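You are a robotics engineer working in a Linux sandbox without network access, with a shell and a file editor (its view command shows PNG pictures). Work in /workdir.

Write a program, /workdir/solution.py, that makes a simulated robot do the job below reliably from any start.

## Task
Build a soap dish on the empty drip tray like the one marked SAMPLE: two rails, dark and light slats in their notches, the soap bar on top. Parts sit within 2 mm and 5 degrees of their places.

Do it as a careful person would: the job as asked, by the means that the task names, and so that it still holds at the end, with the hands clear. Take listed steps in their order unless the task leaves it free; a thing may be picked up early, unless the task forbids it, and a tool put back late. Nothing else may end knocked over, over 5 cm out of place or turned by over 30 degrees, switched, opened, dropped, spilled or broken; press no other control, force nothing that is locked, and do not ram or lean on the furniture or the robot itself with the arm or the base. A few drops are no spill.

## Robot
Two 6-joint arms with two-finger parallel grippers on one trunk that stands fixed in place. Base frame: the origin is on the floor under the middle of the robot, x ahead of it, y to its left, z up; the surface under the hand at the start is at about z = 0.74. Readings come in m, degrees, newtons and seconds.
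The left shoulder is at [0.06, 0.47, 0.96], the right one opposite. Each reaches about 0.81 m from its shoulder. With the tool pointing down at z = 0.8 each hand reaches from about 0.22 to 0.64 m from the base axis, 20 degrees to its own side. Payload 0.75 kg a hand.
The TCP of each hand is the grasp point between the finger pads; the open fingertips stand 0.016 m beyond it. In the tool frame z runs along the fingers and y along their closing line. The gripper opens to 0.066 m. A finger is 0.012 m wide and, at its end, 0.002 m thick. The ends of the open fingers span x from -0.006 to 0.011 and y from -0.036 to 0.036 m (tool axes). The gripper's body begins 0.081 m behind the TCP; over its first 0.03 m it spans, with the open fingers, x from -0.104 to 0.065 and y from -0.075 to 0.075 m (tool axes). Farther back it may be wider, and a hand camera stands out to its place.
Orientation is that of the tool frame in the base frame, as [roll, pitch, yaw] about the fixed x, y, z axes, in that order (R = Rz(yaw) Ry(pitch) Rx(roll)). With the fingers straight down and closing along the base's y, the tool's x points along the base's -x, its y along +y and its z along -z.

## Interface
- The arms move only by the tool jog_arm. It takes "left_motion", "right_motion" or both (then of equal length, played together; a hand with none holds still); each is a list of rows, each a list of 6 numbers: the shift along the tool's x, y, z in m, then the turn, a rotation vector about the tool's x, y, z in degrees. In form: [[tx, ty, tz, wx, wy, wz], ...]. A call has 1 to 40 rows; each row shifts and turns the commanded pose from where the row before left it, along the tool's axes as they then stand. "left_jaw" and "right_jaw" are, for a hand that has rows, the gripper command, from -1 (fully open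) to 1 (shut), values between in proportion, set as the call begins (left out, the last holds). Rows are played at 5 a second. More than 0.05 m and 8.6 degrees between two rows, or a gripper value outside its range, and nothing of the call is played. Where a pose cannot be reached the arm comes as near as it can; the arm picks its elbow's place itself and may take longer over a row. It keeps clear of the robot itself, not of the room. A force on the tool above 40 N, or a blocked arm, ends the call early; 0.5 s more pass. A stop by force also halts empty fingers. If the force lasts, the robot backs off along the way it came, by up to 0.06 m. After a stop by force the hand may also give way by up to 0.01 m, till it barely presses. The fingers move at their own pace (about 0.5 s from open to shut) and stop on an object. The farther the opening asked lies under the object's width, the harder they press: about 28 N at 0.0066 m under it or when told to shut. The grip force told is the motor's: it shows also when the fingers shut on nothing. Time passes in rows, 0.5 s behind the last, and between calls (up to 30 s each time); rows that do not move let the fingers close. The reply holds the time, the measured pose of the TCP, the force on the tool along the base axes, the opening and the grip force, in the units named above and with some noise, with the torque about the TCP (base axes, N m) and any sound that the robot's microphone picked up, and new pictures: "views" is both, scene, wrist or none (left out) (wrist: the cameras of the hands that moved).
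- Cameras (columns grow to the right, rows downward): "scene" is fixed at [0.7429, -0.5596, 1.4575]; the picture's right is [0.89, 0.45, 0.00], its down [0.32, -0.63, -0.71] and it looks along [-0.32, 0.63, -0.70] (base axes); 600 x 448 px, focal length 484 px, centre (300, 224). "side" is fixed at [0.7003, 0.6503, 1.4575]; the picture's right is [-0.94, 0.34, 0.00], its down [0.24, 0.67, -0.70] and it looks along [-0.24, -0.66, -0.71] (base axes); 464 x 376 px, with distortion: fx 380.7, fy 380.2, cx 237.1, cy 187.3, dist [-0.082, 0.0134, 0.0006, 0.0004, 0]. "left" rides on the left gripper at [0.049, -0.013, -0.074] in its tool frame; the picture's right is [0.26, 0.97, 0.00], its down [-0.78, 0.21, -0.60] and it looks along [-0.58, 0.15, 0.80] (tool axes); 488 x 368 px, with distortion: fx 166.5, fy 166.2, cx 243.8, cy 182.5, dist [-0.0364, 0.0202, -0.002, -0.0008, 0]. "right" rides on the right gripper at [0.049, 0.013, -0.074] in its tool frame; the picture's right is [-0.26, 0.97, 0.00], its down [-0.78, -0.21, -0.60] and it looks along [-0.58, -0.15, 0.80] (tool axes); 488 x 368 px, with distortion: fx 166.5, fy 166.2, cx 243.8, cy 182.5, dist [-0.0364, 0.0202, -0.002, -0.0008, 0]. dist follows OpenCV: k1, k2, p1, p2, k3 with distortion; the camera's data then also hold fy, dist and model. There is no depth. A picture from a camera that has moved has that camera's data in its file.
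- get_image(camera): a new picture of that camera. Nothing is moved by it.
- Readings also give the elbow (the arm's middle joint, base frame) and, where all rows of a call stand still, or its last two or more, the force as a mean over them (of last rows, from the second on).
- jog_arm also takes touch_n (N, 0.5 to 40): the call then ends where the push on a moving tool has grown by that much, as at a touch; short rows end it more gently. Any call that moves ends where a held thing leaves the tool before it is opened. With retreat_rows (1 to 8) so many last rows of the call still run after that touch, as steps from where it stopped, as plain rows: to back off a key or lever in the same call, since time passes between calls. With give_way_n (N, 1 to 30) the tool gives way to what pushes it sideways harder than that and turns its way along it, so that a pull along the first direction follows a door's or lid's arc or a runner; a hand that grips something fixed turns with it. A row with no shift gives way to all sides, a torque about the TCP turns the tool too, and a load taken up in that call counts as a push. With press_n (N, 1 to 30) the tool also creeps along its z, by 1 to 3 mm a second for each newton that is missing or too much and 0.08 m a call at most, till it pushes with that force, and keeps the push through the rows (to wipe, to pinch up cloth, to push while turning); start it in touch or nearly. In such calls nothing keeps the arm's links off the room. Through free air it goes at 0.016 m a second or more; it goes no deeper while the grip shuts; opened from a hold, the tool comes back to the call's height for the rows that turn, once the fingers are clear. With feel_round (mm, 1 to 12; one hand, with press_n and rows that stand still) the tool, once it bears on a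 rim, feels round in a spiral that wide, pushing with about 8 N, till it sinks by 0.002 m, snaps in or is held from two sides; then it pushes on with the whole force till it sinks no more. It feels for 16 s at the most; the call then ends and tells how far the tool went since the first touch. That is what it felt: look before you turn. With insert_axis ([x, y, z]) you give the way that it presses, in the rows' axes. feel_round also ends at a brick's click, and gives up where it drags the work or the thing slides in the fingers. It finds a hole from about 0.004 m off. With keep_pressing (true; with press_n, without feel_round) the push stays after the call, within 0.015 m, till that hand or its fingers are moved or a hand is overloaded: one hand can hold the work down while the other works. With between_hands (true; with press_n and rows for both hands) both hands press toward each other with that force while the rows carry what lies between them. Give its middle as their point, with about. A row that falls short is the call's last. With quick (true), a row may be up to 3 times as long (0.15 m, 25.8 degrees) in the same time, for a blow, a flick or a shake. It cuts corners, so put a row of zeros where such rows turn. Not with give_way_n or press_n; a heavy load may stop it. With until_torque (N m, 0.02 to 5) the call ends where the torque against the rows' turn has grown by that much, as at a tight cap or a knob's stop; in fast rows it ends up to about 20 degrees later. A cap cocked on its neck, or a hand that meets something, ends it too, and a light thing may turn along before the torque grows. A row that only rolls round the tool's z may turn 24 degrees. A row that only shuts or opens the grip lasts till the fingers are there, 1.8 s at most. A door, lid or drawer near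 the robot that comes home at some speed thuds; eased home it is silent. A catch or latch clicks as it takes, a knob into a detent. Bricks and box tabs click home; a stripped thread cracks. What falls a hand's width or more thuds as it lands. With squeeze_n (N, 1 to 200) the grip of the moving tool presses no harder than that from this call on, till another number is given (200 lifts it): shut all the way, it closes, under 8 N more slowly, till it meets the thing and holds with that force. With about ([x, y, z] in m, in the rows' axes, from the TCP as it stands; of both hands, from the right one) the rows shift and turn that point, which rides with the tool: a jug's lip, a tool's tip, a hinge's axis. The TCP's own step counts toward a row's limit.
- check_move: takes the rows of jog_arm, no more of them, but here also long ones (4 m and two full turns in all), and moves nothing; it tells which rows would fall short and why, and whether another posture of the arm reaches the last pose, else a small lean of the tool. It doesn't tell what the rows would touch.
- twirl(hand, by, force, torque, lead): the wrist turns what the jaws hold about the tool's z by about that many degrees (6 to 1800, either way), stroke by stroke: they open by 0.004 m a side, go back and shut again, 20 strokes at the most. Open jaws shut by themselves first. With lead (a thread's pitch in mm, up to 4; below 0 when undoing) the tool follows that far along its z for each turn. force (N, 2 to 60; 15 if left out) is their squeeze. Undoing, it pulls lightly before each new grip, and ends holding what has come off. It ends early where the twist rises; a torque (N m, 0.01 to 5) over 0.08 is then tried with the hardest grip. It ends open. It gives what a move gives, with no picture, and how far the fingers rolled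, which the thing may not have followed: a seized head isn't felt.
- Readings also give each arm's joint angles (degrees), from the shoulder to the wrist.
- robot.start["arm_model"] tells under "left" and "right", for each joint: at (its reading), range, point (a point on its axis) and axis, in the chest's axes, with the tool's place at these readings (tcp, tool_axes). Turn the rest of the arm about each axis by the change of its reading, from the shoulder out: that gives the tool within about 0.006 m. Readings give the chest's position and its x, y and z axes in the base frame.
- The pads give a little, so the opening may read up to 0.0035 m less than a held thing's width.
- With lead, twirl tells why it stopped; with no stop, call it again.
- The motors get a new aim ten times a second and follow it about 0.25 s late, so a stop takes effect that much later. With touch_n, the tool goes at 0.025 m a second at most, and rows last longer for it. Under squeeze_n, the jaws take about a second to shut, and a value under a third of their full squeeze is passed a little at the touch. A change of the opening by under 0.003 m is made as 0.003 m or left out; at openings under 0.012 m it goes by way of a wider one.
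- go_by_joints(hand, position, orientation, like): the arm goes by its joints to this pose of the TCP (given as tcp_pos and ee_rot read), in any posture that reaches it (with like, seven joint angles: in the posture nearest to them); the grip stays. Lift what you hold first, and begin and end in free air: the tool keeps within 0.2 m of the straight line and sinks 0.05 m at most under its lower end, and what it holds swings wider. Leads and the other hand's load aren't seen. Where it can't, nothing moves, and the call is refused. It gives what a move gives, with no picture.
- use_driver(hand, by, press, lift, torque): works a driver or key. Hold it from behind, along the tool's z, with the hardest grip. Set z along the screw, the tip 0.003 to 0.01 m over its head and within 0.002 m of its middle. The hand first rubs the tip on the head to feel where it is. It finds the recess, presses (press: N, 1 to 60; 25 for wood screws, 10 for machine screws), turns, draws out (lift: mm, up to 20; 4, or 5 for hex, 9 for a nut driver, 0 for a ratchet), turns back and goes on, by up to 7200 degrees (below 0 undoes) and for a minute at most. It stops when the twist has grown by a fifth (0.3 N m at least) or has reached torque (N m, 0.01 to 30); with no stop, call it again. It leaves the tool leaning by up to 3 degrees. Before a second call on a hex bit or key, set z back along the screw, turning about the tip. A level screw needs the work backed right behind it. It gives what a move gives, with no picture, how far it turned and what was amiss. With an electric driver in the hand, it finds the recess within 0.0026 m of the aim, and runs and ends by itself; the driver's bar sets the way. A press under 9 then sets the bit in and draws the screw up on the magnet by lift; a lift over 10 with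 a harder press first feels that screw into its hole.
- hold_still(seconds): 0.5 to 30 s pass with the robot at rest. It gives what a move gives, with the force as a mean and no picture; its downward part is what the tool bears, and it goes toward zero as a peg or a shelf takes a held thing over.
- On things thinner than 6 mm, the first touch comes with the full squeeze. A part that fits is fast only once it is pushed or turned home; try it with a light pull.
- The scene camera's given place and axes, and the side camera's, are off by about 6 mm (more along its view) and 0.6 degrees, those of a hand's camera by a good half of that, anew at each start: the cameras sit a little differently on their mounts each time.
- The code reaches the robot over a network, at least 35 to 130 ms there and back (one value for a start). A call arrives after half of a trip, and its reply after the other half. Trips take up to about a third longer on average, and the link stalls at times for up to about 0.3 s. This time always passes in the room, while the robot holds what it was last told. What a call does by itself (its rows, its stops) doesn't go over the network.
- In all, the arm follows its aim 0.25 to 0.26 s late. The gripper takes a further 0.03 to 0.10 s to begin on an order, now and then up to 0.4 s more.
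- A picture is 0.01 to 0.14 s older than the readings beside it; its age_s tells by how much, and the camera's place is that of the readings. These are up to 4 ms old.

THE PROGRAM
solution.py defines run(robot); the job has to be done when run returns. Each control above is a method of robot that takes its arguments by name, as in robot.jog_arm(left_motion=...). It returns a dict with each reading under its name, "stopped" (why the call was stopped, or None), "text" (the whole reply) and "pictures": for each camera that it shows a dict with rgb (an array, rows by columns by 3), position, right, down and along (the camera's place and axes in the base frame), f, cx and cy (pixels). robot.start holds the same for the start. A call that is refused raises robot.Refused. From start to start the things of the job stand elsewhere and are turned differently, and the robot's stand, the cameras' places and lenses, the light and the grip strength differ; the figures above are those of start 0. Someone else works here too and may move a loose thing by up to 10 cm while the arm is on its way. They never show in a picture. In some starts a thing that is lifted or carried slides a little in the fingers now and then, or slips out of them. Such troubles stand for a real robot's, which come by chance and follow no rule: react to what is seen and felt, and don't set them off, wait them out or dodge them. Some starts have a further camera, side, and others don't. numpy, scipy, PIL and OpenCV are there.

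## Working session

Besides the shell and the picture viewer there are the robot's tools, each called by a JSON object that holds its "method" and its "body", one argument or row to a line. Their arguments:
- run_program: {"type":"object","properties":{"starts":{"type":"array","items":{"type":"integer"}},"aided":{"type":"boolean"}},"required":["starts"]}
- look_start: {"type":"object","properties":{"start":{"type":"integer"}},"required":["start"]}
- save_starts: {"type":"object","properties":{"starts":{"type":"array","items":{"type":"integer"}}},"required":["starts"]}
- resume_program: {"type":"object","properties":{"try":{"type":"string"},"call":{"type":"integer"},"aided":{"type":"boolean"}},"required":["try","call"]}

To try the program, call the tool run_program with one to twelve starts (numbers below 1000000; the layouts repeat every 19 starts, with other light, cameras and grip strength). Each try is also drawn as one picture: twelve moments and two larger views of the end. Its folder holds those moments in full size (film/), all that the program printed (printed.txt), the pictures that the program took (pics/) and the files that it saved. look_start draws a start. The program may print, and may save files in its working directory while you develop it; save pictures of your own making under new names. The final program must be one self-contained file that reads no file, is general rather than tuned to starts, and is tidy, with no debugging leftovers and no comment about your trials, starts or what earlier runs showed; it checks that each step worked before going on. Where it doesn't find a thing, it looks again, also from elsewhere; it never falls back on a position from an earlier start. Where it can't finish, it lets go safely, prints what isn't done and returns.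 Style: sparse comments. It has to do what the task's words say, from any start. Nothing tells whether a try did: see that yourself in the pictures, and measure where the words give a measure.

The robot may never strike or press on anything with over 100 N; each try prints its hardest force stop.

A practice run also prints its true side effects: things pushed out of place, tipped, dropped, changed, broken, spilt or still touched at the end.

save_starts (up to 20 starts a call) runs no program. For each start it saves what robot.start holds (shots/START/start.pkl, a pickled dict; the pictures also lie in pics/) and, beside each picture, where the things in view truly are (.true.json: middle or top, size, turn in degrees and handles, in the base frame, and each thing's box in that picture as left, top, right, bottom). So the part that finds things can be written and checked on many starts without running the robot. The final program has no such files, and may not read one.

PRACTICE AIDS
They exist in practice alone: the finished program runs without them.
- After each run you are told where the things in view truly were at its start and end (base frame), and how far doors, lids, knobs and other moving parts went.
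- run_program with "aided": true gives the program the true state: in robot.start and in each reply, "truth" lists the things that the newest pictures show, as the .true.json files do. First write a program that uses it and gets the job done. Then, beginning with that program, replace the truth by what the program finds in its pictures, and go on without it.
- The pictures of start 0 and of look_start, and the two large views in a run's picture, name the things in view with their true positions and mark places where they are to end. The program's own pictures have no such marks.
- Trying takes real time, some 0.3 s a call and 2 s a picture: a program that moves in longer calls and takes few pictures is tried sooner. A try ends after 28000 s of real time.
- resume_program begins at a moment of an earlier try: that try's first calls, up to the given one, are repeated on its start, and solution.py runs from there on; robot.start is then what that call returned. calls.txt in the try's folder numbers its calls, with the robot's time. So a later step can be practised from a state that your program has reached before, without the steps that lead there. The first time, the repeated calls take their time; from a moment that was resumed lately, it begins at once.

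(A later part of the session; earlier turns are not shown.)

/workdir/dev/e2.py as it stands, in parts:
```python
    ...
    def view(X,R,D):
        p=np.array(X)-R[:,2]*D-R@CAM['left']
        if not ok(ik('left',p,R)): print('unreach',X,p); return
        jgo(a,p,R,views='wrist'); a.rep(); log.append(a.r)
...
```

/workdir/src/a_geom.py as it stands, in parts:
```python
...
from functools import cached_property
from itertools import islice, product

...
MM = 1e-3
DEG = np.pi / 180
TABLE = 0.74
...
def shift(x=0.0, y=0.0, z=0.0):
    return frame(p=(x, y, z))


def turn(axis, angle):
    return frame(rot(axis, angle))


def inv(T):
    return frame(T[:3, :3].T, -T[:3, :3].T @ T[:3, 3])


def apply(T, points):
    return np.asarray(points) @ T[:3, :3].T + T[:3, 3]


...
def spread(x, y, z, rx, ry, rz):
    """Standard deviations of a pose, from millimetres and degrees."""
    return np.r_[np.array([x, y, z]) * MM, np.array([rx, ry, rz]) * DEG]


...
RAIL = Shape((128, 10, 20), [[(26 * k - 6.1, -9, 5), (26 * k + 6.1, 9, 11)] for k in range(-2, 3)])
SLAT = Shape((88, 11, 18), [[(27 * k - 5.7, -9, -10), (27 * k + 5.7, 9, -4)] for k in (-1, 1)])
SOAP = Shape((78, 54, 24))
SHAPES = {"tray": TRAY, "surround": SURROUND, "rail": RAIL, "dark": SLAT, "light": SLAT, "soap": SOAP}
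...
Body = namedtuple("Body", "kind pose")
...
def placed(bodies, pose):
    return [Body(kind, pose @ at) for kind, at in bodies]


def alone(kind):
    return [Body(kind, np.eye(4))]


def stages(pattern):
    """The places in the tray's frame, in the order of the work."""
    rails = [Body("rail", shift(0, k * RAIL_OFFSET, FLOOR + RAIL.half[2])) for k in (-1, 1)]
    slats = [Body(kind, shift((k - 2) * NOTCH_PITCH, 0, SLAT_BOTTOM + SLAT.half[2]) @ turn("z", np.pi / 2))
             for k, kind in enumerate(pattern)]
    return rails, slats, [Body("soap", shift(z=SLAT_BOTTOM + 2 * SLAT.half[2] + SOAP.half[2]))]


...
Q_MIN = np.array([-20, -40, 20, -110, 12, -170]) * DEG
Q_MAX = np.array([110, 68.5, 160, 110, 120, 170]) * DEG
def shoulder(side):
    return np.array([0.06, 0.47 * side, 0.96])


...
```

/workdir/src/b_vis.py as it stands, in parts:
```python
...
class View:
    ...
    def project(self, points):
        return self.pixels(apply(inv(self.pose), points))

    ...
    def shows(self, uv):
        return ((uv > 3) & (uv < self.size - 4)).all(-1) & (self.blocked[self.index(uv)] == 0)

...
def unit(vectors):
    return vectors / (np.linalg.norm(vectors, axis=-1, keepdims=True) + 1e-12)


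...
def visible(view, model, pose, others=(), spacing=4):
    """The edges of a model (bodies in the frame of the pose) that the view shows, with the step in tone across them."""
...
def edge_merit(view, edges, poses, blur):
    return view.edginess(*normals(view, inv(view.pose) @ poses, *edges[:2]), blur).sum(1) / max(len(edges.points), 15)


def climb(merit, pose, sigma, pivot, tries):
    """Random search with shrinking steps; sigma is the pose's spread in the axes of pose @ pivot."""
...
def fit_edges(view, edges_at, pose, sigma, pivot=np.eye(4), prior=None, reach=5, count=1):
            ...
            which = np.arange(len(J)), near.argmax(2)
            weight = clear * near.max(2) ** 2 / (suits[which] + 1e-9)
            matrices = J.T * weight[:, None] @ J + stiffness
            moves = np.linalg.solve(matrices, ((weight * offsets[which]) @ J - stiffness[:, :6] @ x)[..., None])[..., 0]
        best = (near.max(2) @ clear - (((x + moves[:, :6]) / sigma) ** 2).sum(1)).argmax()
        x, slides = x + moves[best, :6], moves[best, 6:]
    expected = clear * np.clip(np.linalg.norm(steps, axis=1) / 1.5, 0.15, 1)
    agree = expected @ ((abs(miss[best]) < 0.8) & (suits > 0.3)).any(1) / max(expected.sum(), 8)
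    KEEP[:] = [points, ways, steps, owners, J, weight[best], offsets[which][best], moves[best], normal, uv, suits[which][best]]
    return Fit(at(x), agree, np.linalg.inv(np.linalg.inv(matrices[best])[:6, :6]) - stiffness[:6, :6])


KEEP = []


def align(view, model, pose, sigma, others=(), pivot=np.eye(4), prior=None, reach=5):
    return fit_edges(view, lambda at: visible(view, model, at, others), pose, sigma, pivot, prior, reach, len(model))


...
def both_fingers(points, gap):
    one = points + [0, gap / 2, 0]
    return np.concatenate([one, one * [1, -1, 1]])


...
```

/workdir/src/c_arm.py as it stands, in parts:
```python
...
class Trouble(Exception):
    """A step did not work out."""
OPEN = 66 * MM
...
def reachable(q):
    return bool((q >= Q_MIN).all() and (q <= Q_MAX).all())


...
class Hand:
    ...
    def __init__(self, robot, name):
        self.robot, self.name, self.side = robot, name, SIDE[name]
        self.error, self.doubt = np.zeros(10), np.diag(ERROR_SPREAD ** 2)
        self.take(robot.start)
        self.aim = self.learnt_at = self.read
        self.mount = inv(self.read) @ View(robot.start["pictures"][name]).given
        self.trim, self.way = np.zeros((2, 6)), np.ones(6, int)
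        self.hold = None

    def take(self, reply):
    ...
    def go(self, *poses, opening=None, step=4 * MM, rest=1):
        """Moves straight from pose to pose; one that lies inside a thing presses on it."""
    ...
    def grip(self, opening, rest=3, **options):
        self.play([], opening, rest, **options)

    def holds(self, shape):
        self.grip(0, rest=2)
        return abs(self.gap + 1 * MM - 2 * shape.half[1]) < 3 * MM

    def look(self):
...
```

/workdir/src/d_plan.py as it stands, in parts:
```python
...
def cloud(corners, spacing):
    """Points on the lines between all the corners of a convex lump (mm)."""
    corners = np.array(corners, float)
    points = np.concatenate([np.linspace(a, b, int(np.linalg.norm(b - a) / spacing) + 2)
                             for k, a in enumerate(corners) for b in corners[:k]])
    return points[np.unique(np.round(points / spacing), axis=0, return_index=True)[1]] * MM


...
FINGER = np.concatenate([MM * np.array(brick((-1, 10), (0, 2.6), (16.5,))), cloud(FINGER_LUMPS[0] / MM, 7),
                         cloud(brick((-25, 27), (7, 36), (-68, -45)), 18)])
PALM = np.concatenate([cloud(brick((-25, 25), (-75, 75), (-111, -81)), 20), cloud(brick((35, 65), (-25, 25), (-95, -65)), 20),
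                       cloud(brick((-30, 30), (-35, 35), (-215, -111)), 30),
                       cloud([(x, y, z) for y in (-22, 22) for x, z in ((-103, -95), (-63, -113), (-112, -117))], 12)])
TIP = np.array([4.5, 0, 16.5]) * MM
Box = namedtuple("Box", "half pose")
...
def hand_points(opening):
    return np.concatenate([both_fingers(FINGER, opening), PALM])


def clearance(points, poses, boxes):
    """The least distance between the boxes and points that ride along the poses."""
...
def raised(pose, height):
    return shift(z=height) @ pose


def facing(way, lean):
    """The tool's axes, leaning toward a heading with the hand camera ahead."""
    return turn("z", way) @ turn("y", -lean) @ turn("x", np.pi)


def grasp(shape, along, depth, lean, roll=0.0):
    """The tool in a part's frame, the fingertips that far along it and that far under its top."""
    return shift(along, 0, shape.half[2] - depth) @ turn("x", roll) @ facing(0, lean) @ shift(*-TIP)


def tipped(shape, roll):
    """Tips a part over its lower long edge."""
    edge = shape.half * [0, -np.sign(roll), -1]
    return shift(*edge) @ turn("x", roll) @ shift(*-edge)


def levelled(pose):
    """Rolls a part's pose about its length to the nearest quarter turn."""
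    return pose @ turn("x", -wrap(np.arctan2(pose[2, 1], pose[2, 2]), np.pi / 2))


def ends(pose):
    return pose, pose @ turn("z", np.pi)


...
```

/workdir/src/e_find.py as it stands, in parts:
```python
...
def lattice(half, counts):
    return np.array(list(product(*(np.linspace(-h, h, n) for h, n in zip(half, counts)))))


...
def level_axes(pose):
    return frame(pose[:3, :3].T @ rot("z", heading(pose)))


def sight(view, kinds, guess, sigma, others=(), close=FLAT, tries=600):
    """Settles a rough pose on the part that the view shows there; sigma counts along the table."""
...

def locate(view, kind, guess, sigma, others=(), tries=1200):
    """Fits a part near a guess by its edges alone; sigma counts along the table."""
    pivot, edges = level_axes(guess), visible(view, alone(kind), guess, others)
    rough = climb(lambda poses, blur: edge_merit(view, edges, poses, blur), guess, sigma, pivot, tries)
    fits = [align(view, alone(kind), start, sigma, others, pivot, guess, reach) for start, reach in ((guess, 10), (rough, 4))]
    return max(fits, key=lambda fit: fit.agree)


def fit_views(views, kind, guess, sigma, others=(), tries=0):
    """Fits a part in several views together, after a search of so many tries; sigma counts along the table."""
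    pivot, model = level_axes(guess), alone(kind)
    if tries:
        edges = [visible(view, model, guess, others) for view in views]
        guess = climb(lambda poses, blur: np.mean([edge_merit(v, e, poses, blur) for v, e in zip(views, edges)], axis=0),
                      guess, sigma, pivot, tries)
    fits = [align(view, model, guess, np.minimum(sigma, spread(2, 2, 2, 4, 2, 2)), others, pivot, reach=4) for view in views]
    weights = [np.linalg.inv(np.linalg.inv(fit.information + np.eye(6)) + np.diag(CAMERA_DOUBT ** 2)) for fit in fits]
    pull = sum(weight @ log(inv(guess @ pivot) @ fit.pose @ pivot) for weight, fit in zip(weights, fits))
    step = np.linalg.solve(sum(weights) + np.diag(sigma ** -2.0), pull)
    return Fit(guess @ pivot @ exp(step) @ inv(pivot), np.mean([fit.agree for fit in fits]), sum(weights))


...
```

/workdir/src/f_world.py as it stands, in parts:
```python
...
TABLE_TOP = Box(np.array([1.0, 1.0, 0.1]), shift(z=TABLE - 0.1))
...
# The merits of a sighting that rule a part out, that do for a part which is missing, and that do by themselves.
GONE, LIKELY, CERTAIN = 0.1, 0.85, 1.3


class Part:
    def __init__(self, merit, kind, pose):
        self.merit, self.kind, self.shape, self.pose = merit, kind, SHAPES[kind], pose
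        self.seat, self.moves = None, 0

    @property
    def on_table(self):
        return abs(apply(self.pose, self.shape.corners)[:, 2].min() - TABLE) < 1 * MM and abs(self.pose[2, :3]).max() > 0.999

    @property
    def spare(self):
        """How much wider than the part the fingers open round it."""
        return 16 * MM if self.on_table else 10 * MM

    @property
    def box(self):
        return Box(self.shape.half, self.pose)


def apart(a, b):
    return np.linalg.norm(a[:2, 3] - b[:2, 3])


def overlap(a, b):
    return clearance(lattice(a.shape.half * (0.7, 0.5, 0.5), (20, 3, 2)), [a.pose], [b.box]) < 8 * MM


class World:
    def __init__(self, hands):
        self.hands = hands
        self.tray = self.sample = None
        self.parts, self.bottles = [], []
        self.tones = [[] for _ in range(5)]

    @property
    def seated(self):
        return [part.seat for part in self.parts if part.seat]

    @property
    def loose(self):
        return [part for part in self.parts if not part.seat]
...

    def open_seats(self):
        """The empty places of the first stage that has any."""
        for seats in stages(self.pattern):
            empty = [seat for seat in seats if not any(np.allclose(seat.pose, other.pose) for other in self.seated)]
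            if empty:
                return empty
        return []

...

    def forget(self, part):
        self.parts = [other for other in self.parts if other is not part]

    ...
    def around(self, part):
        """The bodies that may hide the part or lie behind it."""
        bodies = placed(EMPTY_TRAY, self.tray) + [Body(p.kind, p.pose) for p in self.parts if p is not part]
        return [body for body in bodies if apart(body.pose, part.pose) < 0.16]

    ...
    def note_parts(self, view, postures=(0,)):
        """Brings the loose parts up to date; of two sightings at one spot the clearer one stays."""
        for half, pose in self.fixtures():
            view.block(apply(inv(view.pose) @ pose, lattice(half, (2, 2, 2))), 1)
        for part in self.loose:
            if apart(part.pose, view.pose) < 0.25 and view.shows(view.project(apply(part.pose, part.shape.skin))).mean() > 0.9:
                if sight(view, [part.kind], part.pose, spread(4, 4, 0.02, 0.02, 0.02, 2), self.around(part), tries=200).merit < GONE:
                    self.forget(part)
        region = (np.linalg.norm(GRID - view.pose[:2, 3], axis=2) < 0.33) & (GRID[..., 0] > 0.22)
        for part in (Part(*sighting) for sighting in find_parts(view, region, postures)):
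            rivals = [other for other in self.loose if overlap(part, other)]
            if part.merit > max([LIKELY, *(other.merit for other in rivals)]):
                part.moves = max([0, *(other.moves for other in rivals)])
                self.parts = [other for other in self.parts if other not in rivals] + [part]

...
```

```bash
cd /workdir && cp -r src /tmp/src_023 && python - <<'E'
import sys; sys.path.insert(0,'/tmp'); from ed import *
# ---- geometry
sub('a_geom.py','''def alone(kind):
    return [Body(kind, np.eye(4))]
''','''def alone(kind, quarters=0):
    return [Body(kind, turn("x", quarters * np.pi / 2))]
''')
sub('a_geom.py','from itertools import islice, product','from itertools import product')
sub('b_vis.py','''    KEEP[:] = [points, ways, steps, owners, J, weight[best], offsets[which][best], moves[best], normal, uv, suits[which][best]]
''','')
sub('b_vis.py','''KEEP = []


''','')
# ---- arm
sub('c_arm.py','        self.hold = None\n','        self.load = self.hold = None\n')
sub('c_arm.py','''    def holds(self, shape):
        self.grip(0, rest=2)
        return abs(self.gap + 1 * MM - 2 * shape.half[1]) < 3 * MM
''','''    def holds(self):
        self.grip(0, rest=3)
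        return self.gap > 4 * MM
''')
# ---- grasps
cut('d_plan.py','def grasp(shape','def tipped','''def grasp(along, height, lean, roll=0.0):
    """The tool in a part's frame, the fingertips that far along it and that far above its middle."""
    return shift(along, 0, height) @ turn("x", roll) @ facing(0, lean) @ shift(*-TIP)


def squared(hold):
    """The nearest grasp that has the pads flat on the part's sides."""
    return grasp(*apply(hold, TIP)[::2], np.arctan2(hold[0, 2], -hold[2, 2]))


''')
cut('d_plan.py','def levelled(pose)','def ends','''def roll_of(pose):
    return np.arctan2(pose[2, 1], pose[2, 2])


def levelled(pose):
    return pose @ turn("x", -roll_of(pose))


''')
# ---- finding
sub('e_find.py','''def locate(view, kind, guess, sigma, others=(), tries=1200):
    """Fits a part near a guess by its edges alone; sigma counts along the table."""
    pivot, edges = level_axes(guess), visible(view, alone(kind), guess, others)
    rough = climb(lambda poses, blur: edge_merit(view, edges, poses, blur), guess, sigma, pivot, tries)
    fits = [align(view, alone(kind), start, sigma, others, pivot, guess, reach) for start, reach in ((guess, 10), (rough, 4))]
''','''def locate(view, model, guess, sigma, others=(), pivot=np.eye(4), tries=1200):
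    """Fits a part near a guess by its edges alone."""
    edges = visible(view, model, guess, others)
    rough = climb(lambda poses, blur: edge_merit(view, edges, poses, blur), guess, sigma, pivot, tries)
    fits = [align(view, model, start, sigma, others, pivot, guess, reach) for start, reach in ((guess, 10), (rough, 4))]
''')
sub('e_find.py','''def fit_views(views, kind, guess,''','''def fit_views(views, model, guess,''')
sub('e_find.py','''    pivot, model = level_axes(guess), alone(kind)
''','''    pivot = level_axes(guess)
''')
# ---- world
cut('f_world.py','class Part:','def apart','''class Part:
    """`pose` is that of the part's outline with z up; within it the part is rolled over by `quarters`."""

    def __init__(self, merit, kind, pose):
        self.merit, self.kind, self.shape = merit, kind, SHAPES[kind]
        self.seat, self.moves, self.misses = None, 0, 0
        self.lay(pose)

    def lay(self, pose):
        quarters = round(roll_of(pose) / (np.pi / 2))
        self.pose, self.quarters = pose @ turn("x", -quarters * np.pi / 2), quarters % (2 if self.shape is SOAP else 4)

    def face(self, like):
        if self.pose[:3, 0] @ like[:3, 0] < 0:
            self.pose, self.quarters = self.pose @ turn("z", np.pi), -self.quarters % 4

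    @property
    def model(self):
        return alone(self.kind, self.quarters)

    @property
    def body(self):
        return placed(self.model, self.pose)[0]

    @property
    def half(self):
        return self.shape.half[[0, 2, 1]] if self.quarters % 2 else self.shape.half

    @property
    def box(self):
        return Box(self.half, self.pose)

    @property
    def skeleton(self):
        return cloud(lattice(self.half, (2, 2, 2)) / MM, 12)

    @property
    def on_table(self):
        return abs(self.pose[2, 3] - self.half[2] - TABLE) < 1 * MM and self.pose[2, 2] > 0.999

    @property
    def opening(self):
        return min(2 * self.half[1] + (16 * MM if self.on_table else 10 * MM), OPEN)


''')
sub('f_world.py','lattice(a.shape.half * (0.7, 0.5, 0.5), (20, 3, 2))','lattice(a.half * (0.7, 0.5, 0.5), (20, 3, 2))')
cut('f_world.py','    def open_seats','    def forget','''    def empty_seats(self):
        """The empty places, stage by stage."""
        return [[seat for seat in seats if not any(np.allclose(seat.pose, other.pose) for other in self.seated)]
                for seats in stages(self.pattern)]

    def open_seats(self):
        return next(filter(None, self.empty_seats()), [])

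    def exposed(self):
        """The seated parts on which no other rests."""
        seated = [part for part in self.parts if part.seat]
        return [part for part in seated if not any(other.pose[2, 3] > part.pose[2, 3] + 4 * MM and clearance(
            other.skeleton, [other.pose], [part.box]) < 4 * MM for other in seated)]

    def needed(self):
        return Counter(seat.kind for seats in stages(self.pattern) for seat in seats)

    def missing(self, merit=LIKELY):
        return self.needed() - Counter(part.kind for part in self.parts if part.merit >= merit)

''')
sub('f_world.py','[Body(p.kind, p.pose) for p in self.parts if p is not part]','[other.body for other in self.parts if other is not part]')
sub('f_world.py','''            if apart(part.pose, view.pose) < 0.25 and view.shows(view.project(apply(part.pose, part.shape.skin))).mean() > 0.9:
                if sight(view, [part.kind], part.pose, spread(4, 4, 0.02, 0.02, 0.02, 2), self.around(part), tries=200).merit < GONE:
''','''            if apart(part.pose, view.pose) < 0.25 and view.shows(view.project(apply(part.pose, part.skeleton))).mean() > 0.9:
                if part.on_table and sight(view, [part.kind], part.body.pose, NEARBY, self.around(part), tries=200).merit < GONE:
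''')
sub('f_world.py','''GONE, LIKELY, CERTAIN = 0.1, 0.85, 1.3
''','''GONE, LIKELY, CERTAIN = 0.1, 0.85, 1.3
NEARBY = spread(4, 4, 0.02, 0.02, 0.02, 2)
''')
E
cat > src/g_plan.py <<'E'


# ---------------------------------------------------------------- choosing the next move

# How far under a part's top the fingertips go.
DEPTH = {RAIL: 6.5 * MM, SLAT: 7 * MM, SOAP: 13 * MM}
# Where along a part the fingers may hold it to set it in, with what each place costs.
HOLDS = {RAIL: {-10.5 * MM: 0, -36.5 * MM: 2.5}, SLAT: {2 * MM: 0, -5 * MM: 0.8, -12 * MM: 2.5}, SOAP: {0 * MM: 0, -12 * MM: 1}}
# Where the one hand holds a toppled part, and where the other takes it over.
HANDOVER = {RAIL: (-36.5 * MM, -36.5 * MM), SLAT: (-12 * MM, -32 * MM), SOAP: (-22 * MM, -22 * MM)}
LEANS = np.array([42, 38, 33, 27]) * DEG
PICK_ROLLS = np.array([0, 5, -5, 10, -10, 15, 20, 24, 28, 32, 36]) * DEG

Setting = namedtuple("Setting", "cost hand along lean goal roll seat")
Move = namedtuple("Move", "cost hand part start hold setting")


def inward(hand, pose):
    """The sign of the roll that tips a part's top toward the hand's shoulder."""
    return -np.sign(apply(inv(pose), shoulder(hand.side))[1])


def within_reach(hand, pose):
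    away = (pose[:3, 3] - shoulder(hand.side)) * [1, 1, 0]
    return all(reachable(hand.joints(shift(*step) @ pose)) for step in (unit(away) * 4 * MM, (0, 0, 0.04)))


def room(world, tool, part):
    """What is left between the opened hand and everything but the part, on its way down to this pose."""
    poses, boxes = (tool, raised(tool, 12 * MM), raised(tool, 30 * MM)), world.boxes(part)
    return min(clearance(both_fingers(FINGER, part.opening), poses, boxes), clearance(PALM, poses, [TABLE_TOP, *boxes]) - 6 * MM)


def best_pick(world, hand, part, pose, along, lean):
    """The cheapest grasp at that place and lean, from either end of the part; None if there is none."""
    found = []
    for start in ends(levelled(pose)):
        for roll in PICK_ROLLS * inward(hand, start):
            lowest = 1.8 * MM + 5 * MM * np.sin(lean) + part.opening / 2 * abs(np.sin(roll)) - part.half[2]
            hold = grasp(along, max(part.half[2] - DEPTH[part.shape], lowest), lean, roll)
            if within_reach(hand, start @ hold):
                left = room(world, start @ hold, part)
                if left > (3 * MM if part.on_table else 0):
                    cost = (roll / (11 * DEG)) ** 2 * part.half[1] / min(part.half[1:]) + max(8 - left / MM, 0) * 0.4
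                    found.append(Move(cost, hand, part, start, hold, None))
                    break
    return min(found, key=lambda move: move.cost, default=None)


def all_settings(world, kind):
    """All the ways to hold a part over an empty place, each with the least roll that brings it within reach."""
    shape, found = SHAPES[kind], []
    seats = [seat for seats in world.empty_seats() for seat in seats if seat.kind == kind]
    boxes = [box for box in world.boxes() if apart(box.pose, world.tray) > 0.07]
    points = hand_points(min(2 * shape.half[1] + 10 * MM, OPEN))
    for hand, seat, (along, penalty), lean in product(world.hands, seats, HOLDS[shape].items(), LEANS):
        hold = grasp(along, shape.half[2] - DEPTH[shape], lean)
        for roll, goal in product(np.arange(0.1 if shape is SOAP else 10, 30, 1.5) * DEG, ends(world.tray @ seat.pose)):
            tool = goal @ tipped(shape, roll * inward(hand, goal)) @ hold
            if within_reach(hand, tool) and clearance(points, [tool], boxes) > 4 * MM:
                cost = max(roll / DEG - 10, 0) * 0.5 + penalty + 3 * abs(lean - 38 * DEG) + world.whim()
                found.append(Setting(cost, hand, along, lean, goal, roll * inward(hand, goal), seat))
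                break
    return sorted(found, key=lambda setting: setting.cost)


def direct_moves(world, settings, part, pose):
    picks = {}
    for setting in settings:
        key = setting.hand, setting.along, setting.lean
        if key not in picks:
            picks[key] = best_pick(world, setting.hand, part, pose, setting.along, setting.lean)
        if picks[key]:
            yield picks[key]._replace(cost=setting.cost + picks[key].cost, setting=setting)


def resting_place(world, settings, hand, part, hold):
    """A free spot on which the hand can lay the part, with the cost of taking it on from there."""
    spots = [on_table(x, y, yaw, part.half[2]) for x in np.arange(0.3, 0.53, 0.032)
             for y in np.arange(-0.256, 0.26, 0.032) for yaw in np.array([-60, -30, 0, 30, 60]) * DEG]
    points, boxes, best = part.skeleton, world.boxes(part), (np.inf, None)
    for spot in sorted(spots, key=lambda spot: apart(spot, part.pose)):
        for goal in ends(spot):
            if within_reach(hand, goal @ hold) and clearance(points, [spot], boxes) > 25 * MM and room(world, goal @ hold, part) > 8 * MM:
                cost = min((move.cost for move in direct_moves(world, settings[:4], part, goal)), default=30)
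                best = min(best, (cost, goal), key=lambda place: place[0])
                if part.quarters or not settings or cost < settings[0].cost + 1:
                    return best
    return best


def side_move(world, settings, part):
    """Takes a part up to turn it over, or to lay it where it is easier to take on."""
    end = part.half[0] - 12 * MM
    places = HANDOVER[part.shape][:1] if part.quarters and part.on_table else (end / 2, 0, -end / 2, -end)
    moves = []
    for hand, along, lean in product(world.hands, places, np.array([0, 12, 24, 33, 42]) * DEG):
        move = best_pick(world, hand, part, part.pose, along, lean)
        if move:
            moves.append(move._replace(cost=move.cost + 2 * abs(lean - 33 * DEG) + 10 * abs(along + 5 * MM) + world.whim()))
    best = None
    for move in sorted(moves, key=lambda move: move.cost)[:4]:
        cost, spot = resting_place(world, settings, move.hand, part, squared(move.hold))
        if spot is not None and (not best or move.cost + cost + 2.5 + 3 * part.moves < best.cost):
            best = move._replace(cost=move.cost + cost + 2.5 + 3 * part.moves)
            if part.quarters or not settings or cost < settings[0].cost + 1:
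                break
    return best


def choose(world, busy):
    """Parts that lie askew on the tray or on others come first, then those for the open places."""
    kinds = {seat.kind for seat in world.open_seats()}
    strays = sorted((part for part in world.loose if not part.on_table), key=lambda part: -part.pose[2, 3])
    parts = strays[:1] or [part for part in world.loose if part.kind in kinds]
    settings = {kind: all_settings(world, kind) for kind in {part.kind for part in parts}}
    moves = [move for part in parts if part.kind in kinds and not part.quarters and len(strays) < 2
             for move in direct_moves(world, settings[part.kind], part, part.pose)]
    least = min((options[0].cost for options in settings.values() if options), default=0)
    if min((move.cost for move in moves), default=np.inf) > least + 2.5:
        moves += filter(None, (side_move(world, settings[part.kind], part) for part in parts))
    if not moves:
        raise Trouble(f"no {' or '.join(settings)} part can be reached")
    return min(moves, key=lambda move: move.cost + 0.3 * (move.hand is not busy))


def meeting(world, giver, taker, part):
    """Where the giver holds a toppled part out, the quarter turn by which it changes hands, and the taker's grasp."""
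    best = -np.inf, None
    for quarter, x, z, yaw, roll, lean in product([k for k in (1, -1) if (k - part.quarters) % 4 != 2], (0.32, 0.37, 0.42, 0.47),
                                                  (0.13, 0.18), (70, 90, 110), (30, 45, 60), (30, 42)):
        place = on_table(x, 0, -giver.side * yaw * DEG, z) @ turn("x", -quarter * roll * DEG)
        hold = grasp(HANDOVER[part.shape][1], part.half[1] - DEPTH[part.shape], lean * DEG)
        tools = place @ giver.hold, place @ turn("x", quarter * np.pi / 2) @ turn("z", np.pi) @ hold
        joints = [hand.joints(tool @ shift(z=back)) for hand, tool in zip((giver, taker), tools) for back in (0, -0.05)]
        margin = np.minimum(joints - Q_MIN, Q_MAX - joints).min()
        if margin > best[0] and clearance(hand_points(OPEN), tools, [TABLE_TOP, *world.boxes(part)]) > 25 * MM:
            best = margin, (place, quarter, hold)
    if best[0] < 0:
        raise Trouble("the hands have no place to meet")
    return best[1]


def viewpoint(world, hand, target, bearing=0.0, spin=0.0, distance=0.115, lean=30 * DEG):
    """A pose from which the hand's camera has the target in the clear half of its picture."""
    points, boxes = hand_points(OPEN), [TABLE_TOP, *world.boxes()]
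    for aside, further, more in product(np.array([0, 20, -20]) * DEG, (0, 0.04, 0.09), np.array([0, 6, -6, 12, -15, 18, -25]) * DEG):
        way = np.arctan2(*(target - shoulder(hand.side))[1::-1]) + (bearing + aside) * hand.side
        pose = shift(*target) @ facing(way, lean + more) @ turn("z", spin * hand.side) @ shift(-0.022, 0, -distance - further)
        q = hand.joints(pose)
        if reachable(q) and q[1] < 62 * DEG and clearance(points, [pose], boxes) > 20 * MM:
            return pose
    return None
E
python - <<'E'
import sys; sys.path.insert(0,'/tmp'); from ed import *
sub('f_world.py','''        self.tones = [[] for _ in range(5)]
''','''        self.tones = [[] for _ in range(5)]
        self.setbacks, self.dice = 0, np.random.default_rng(0)

    def whim(self):
        """A random cost, so that a move that keeps failing gives way to others."""
        return self.dice.uniform(0, min(max(self.setbacks - 1, 0), 3))
''')
E
```

```text
(no output)
```

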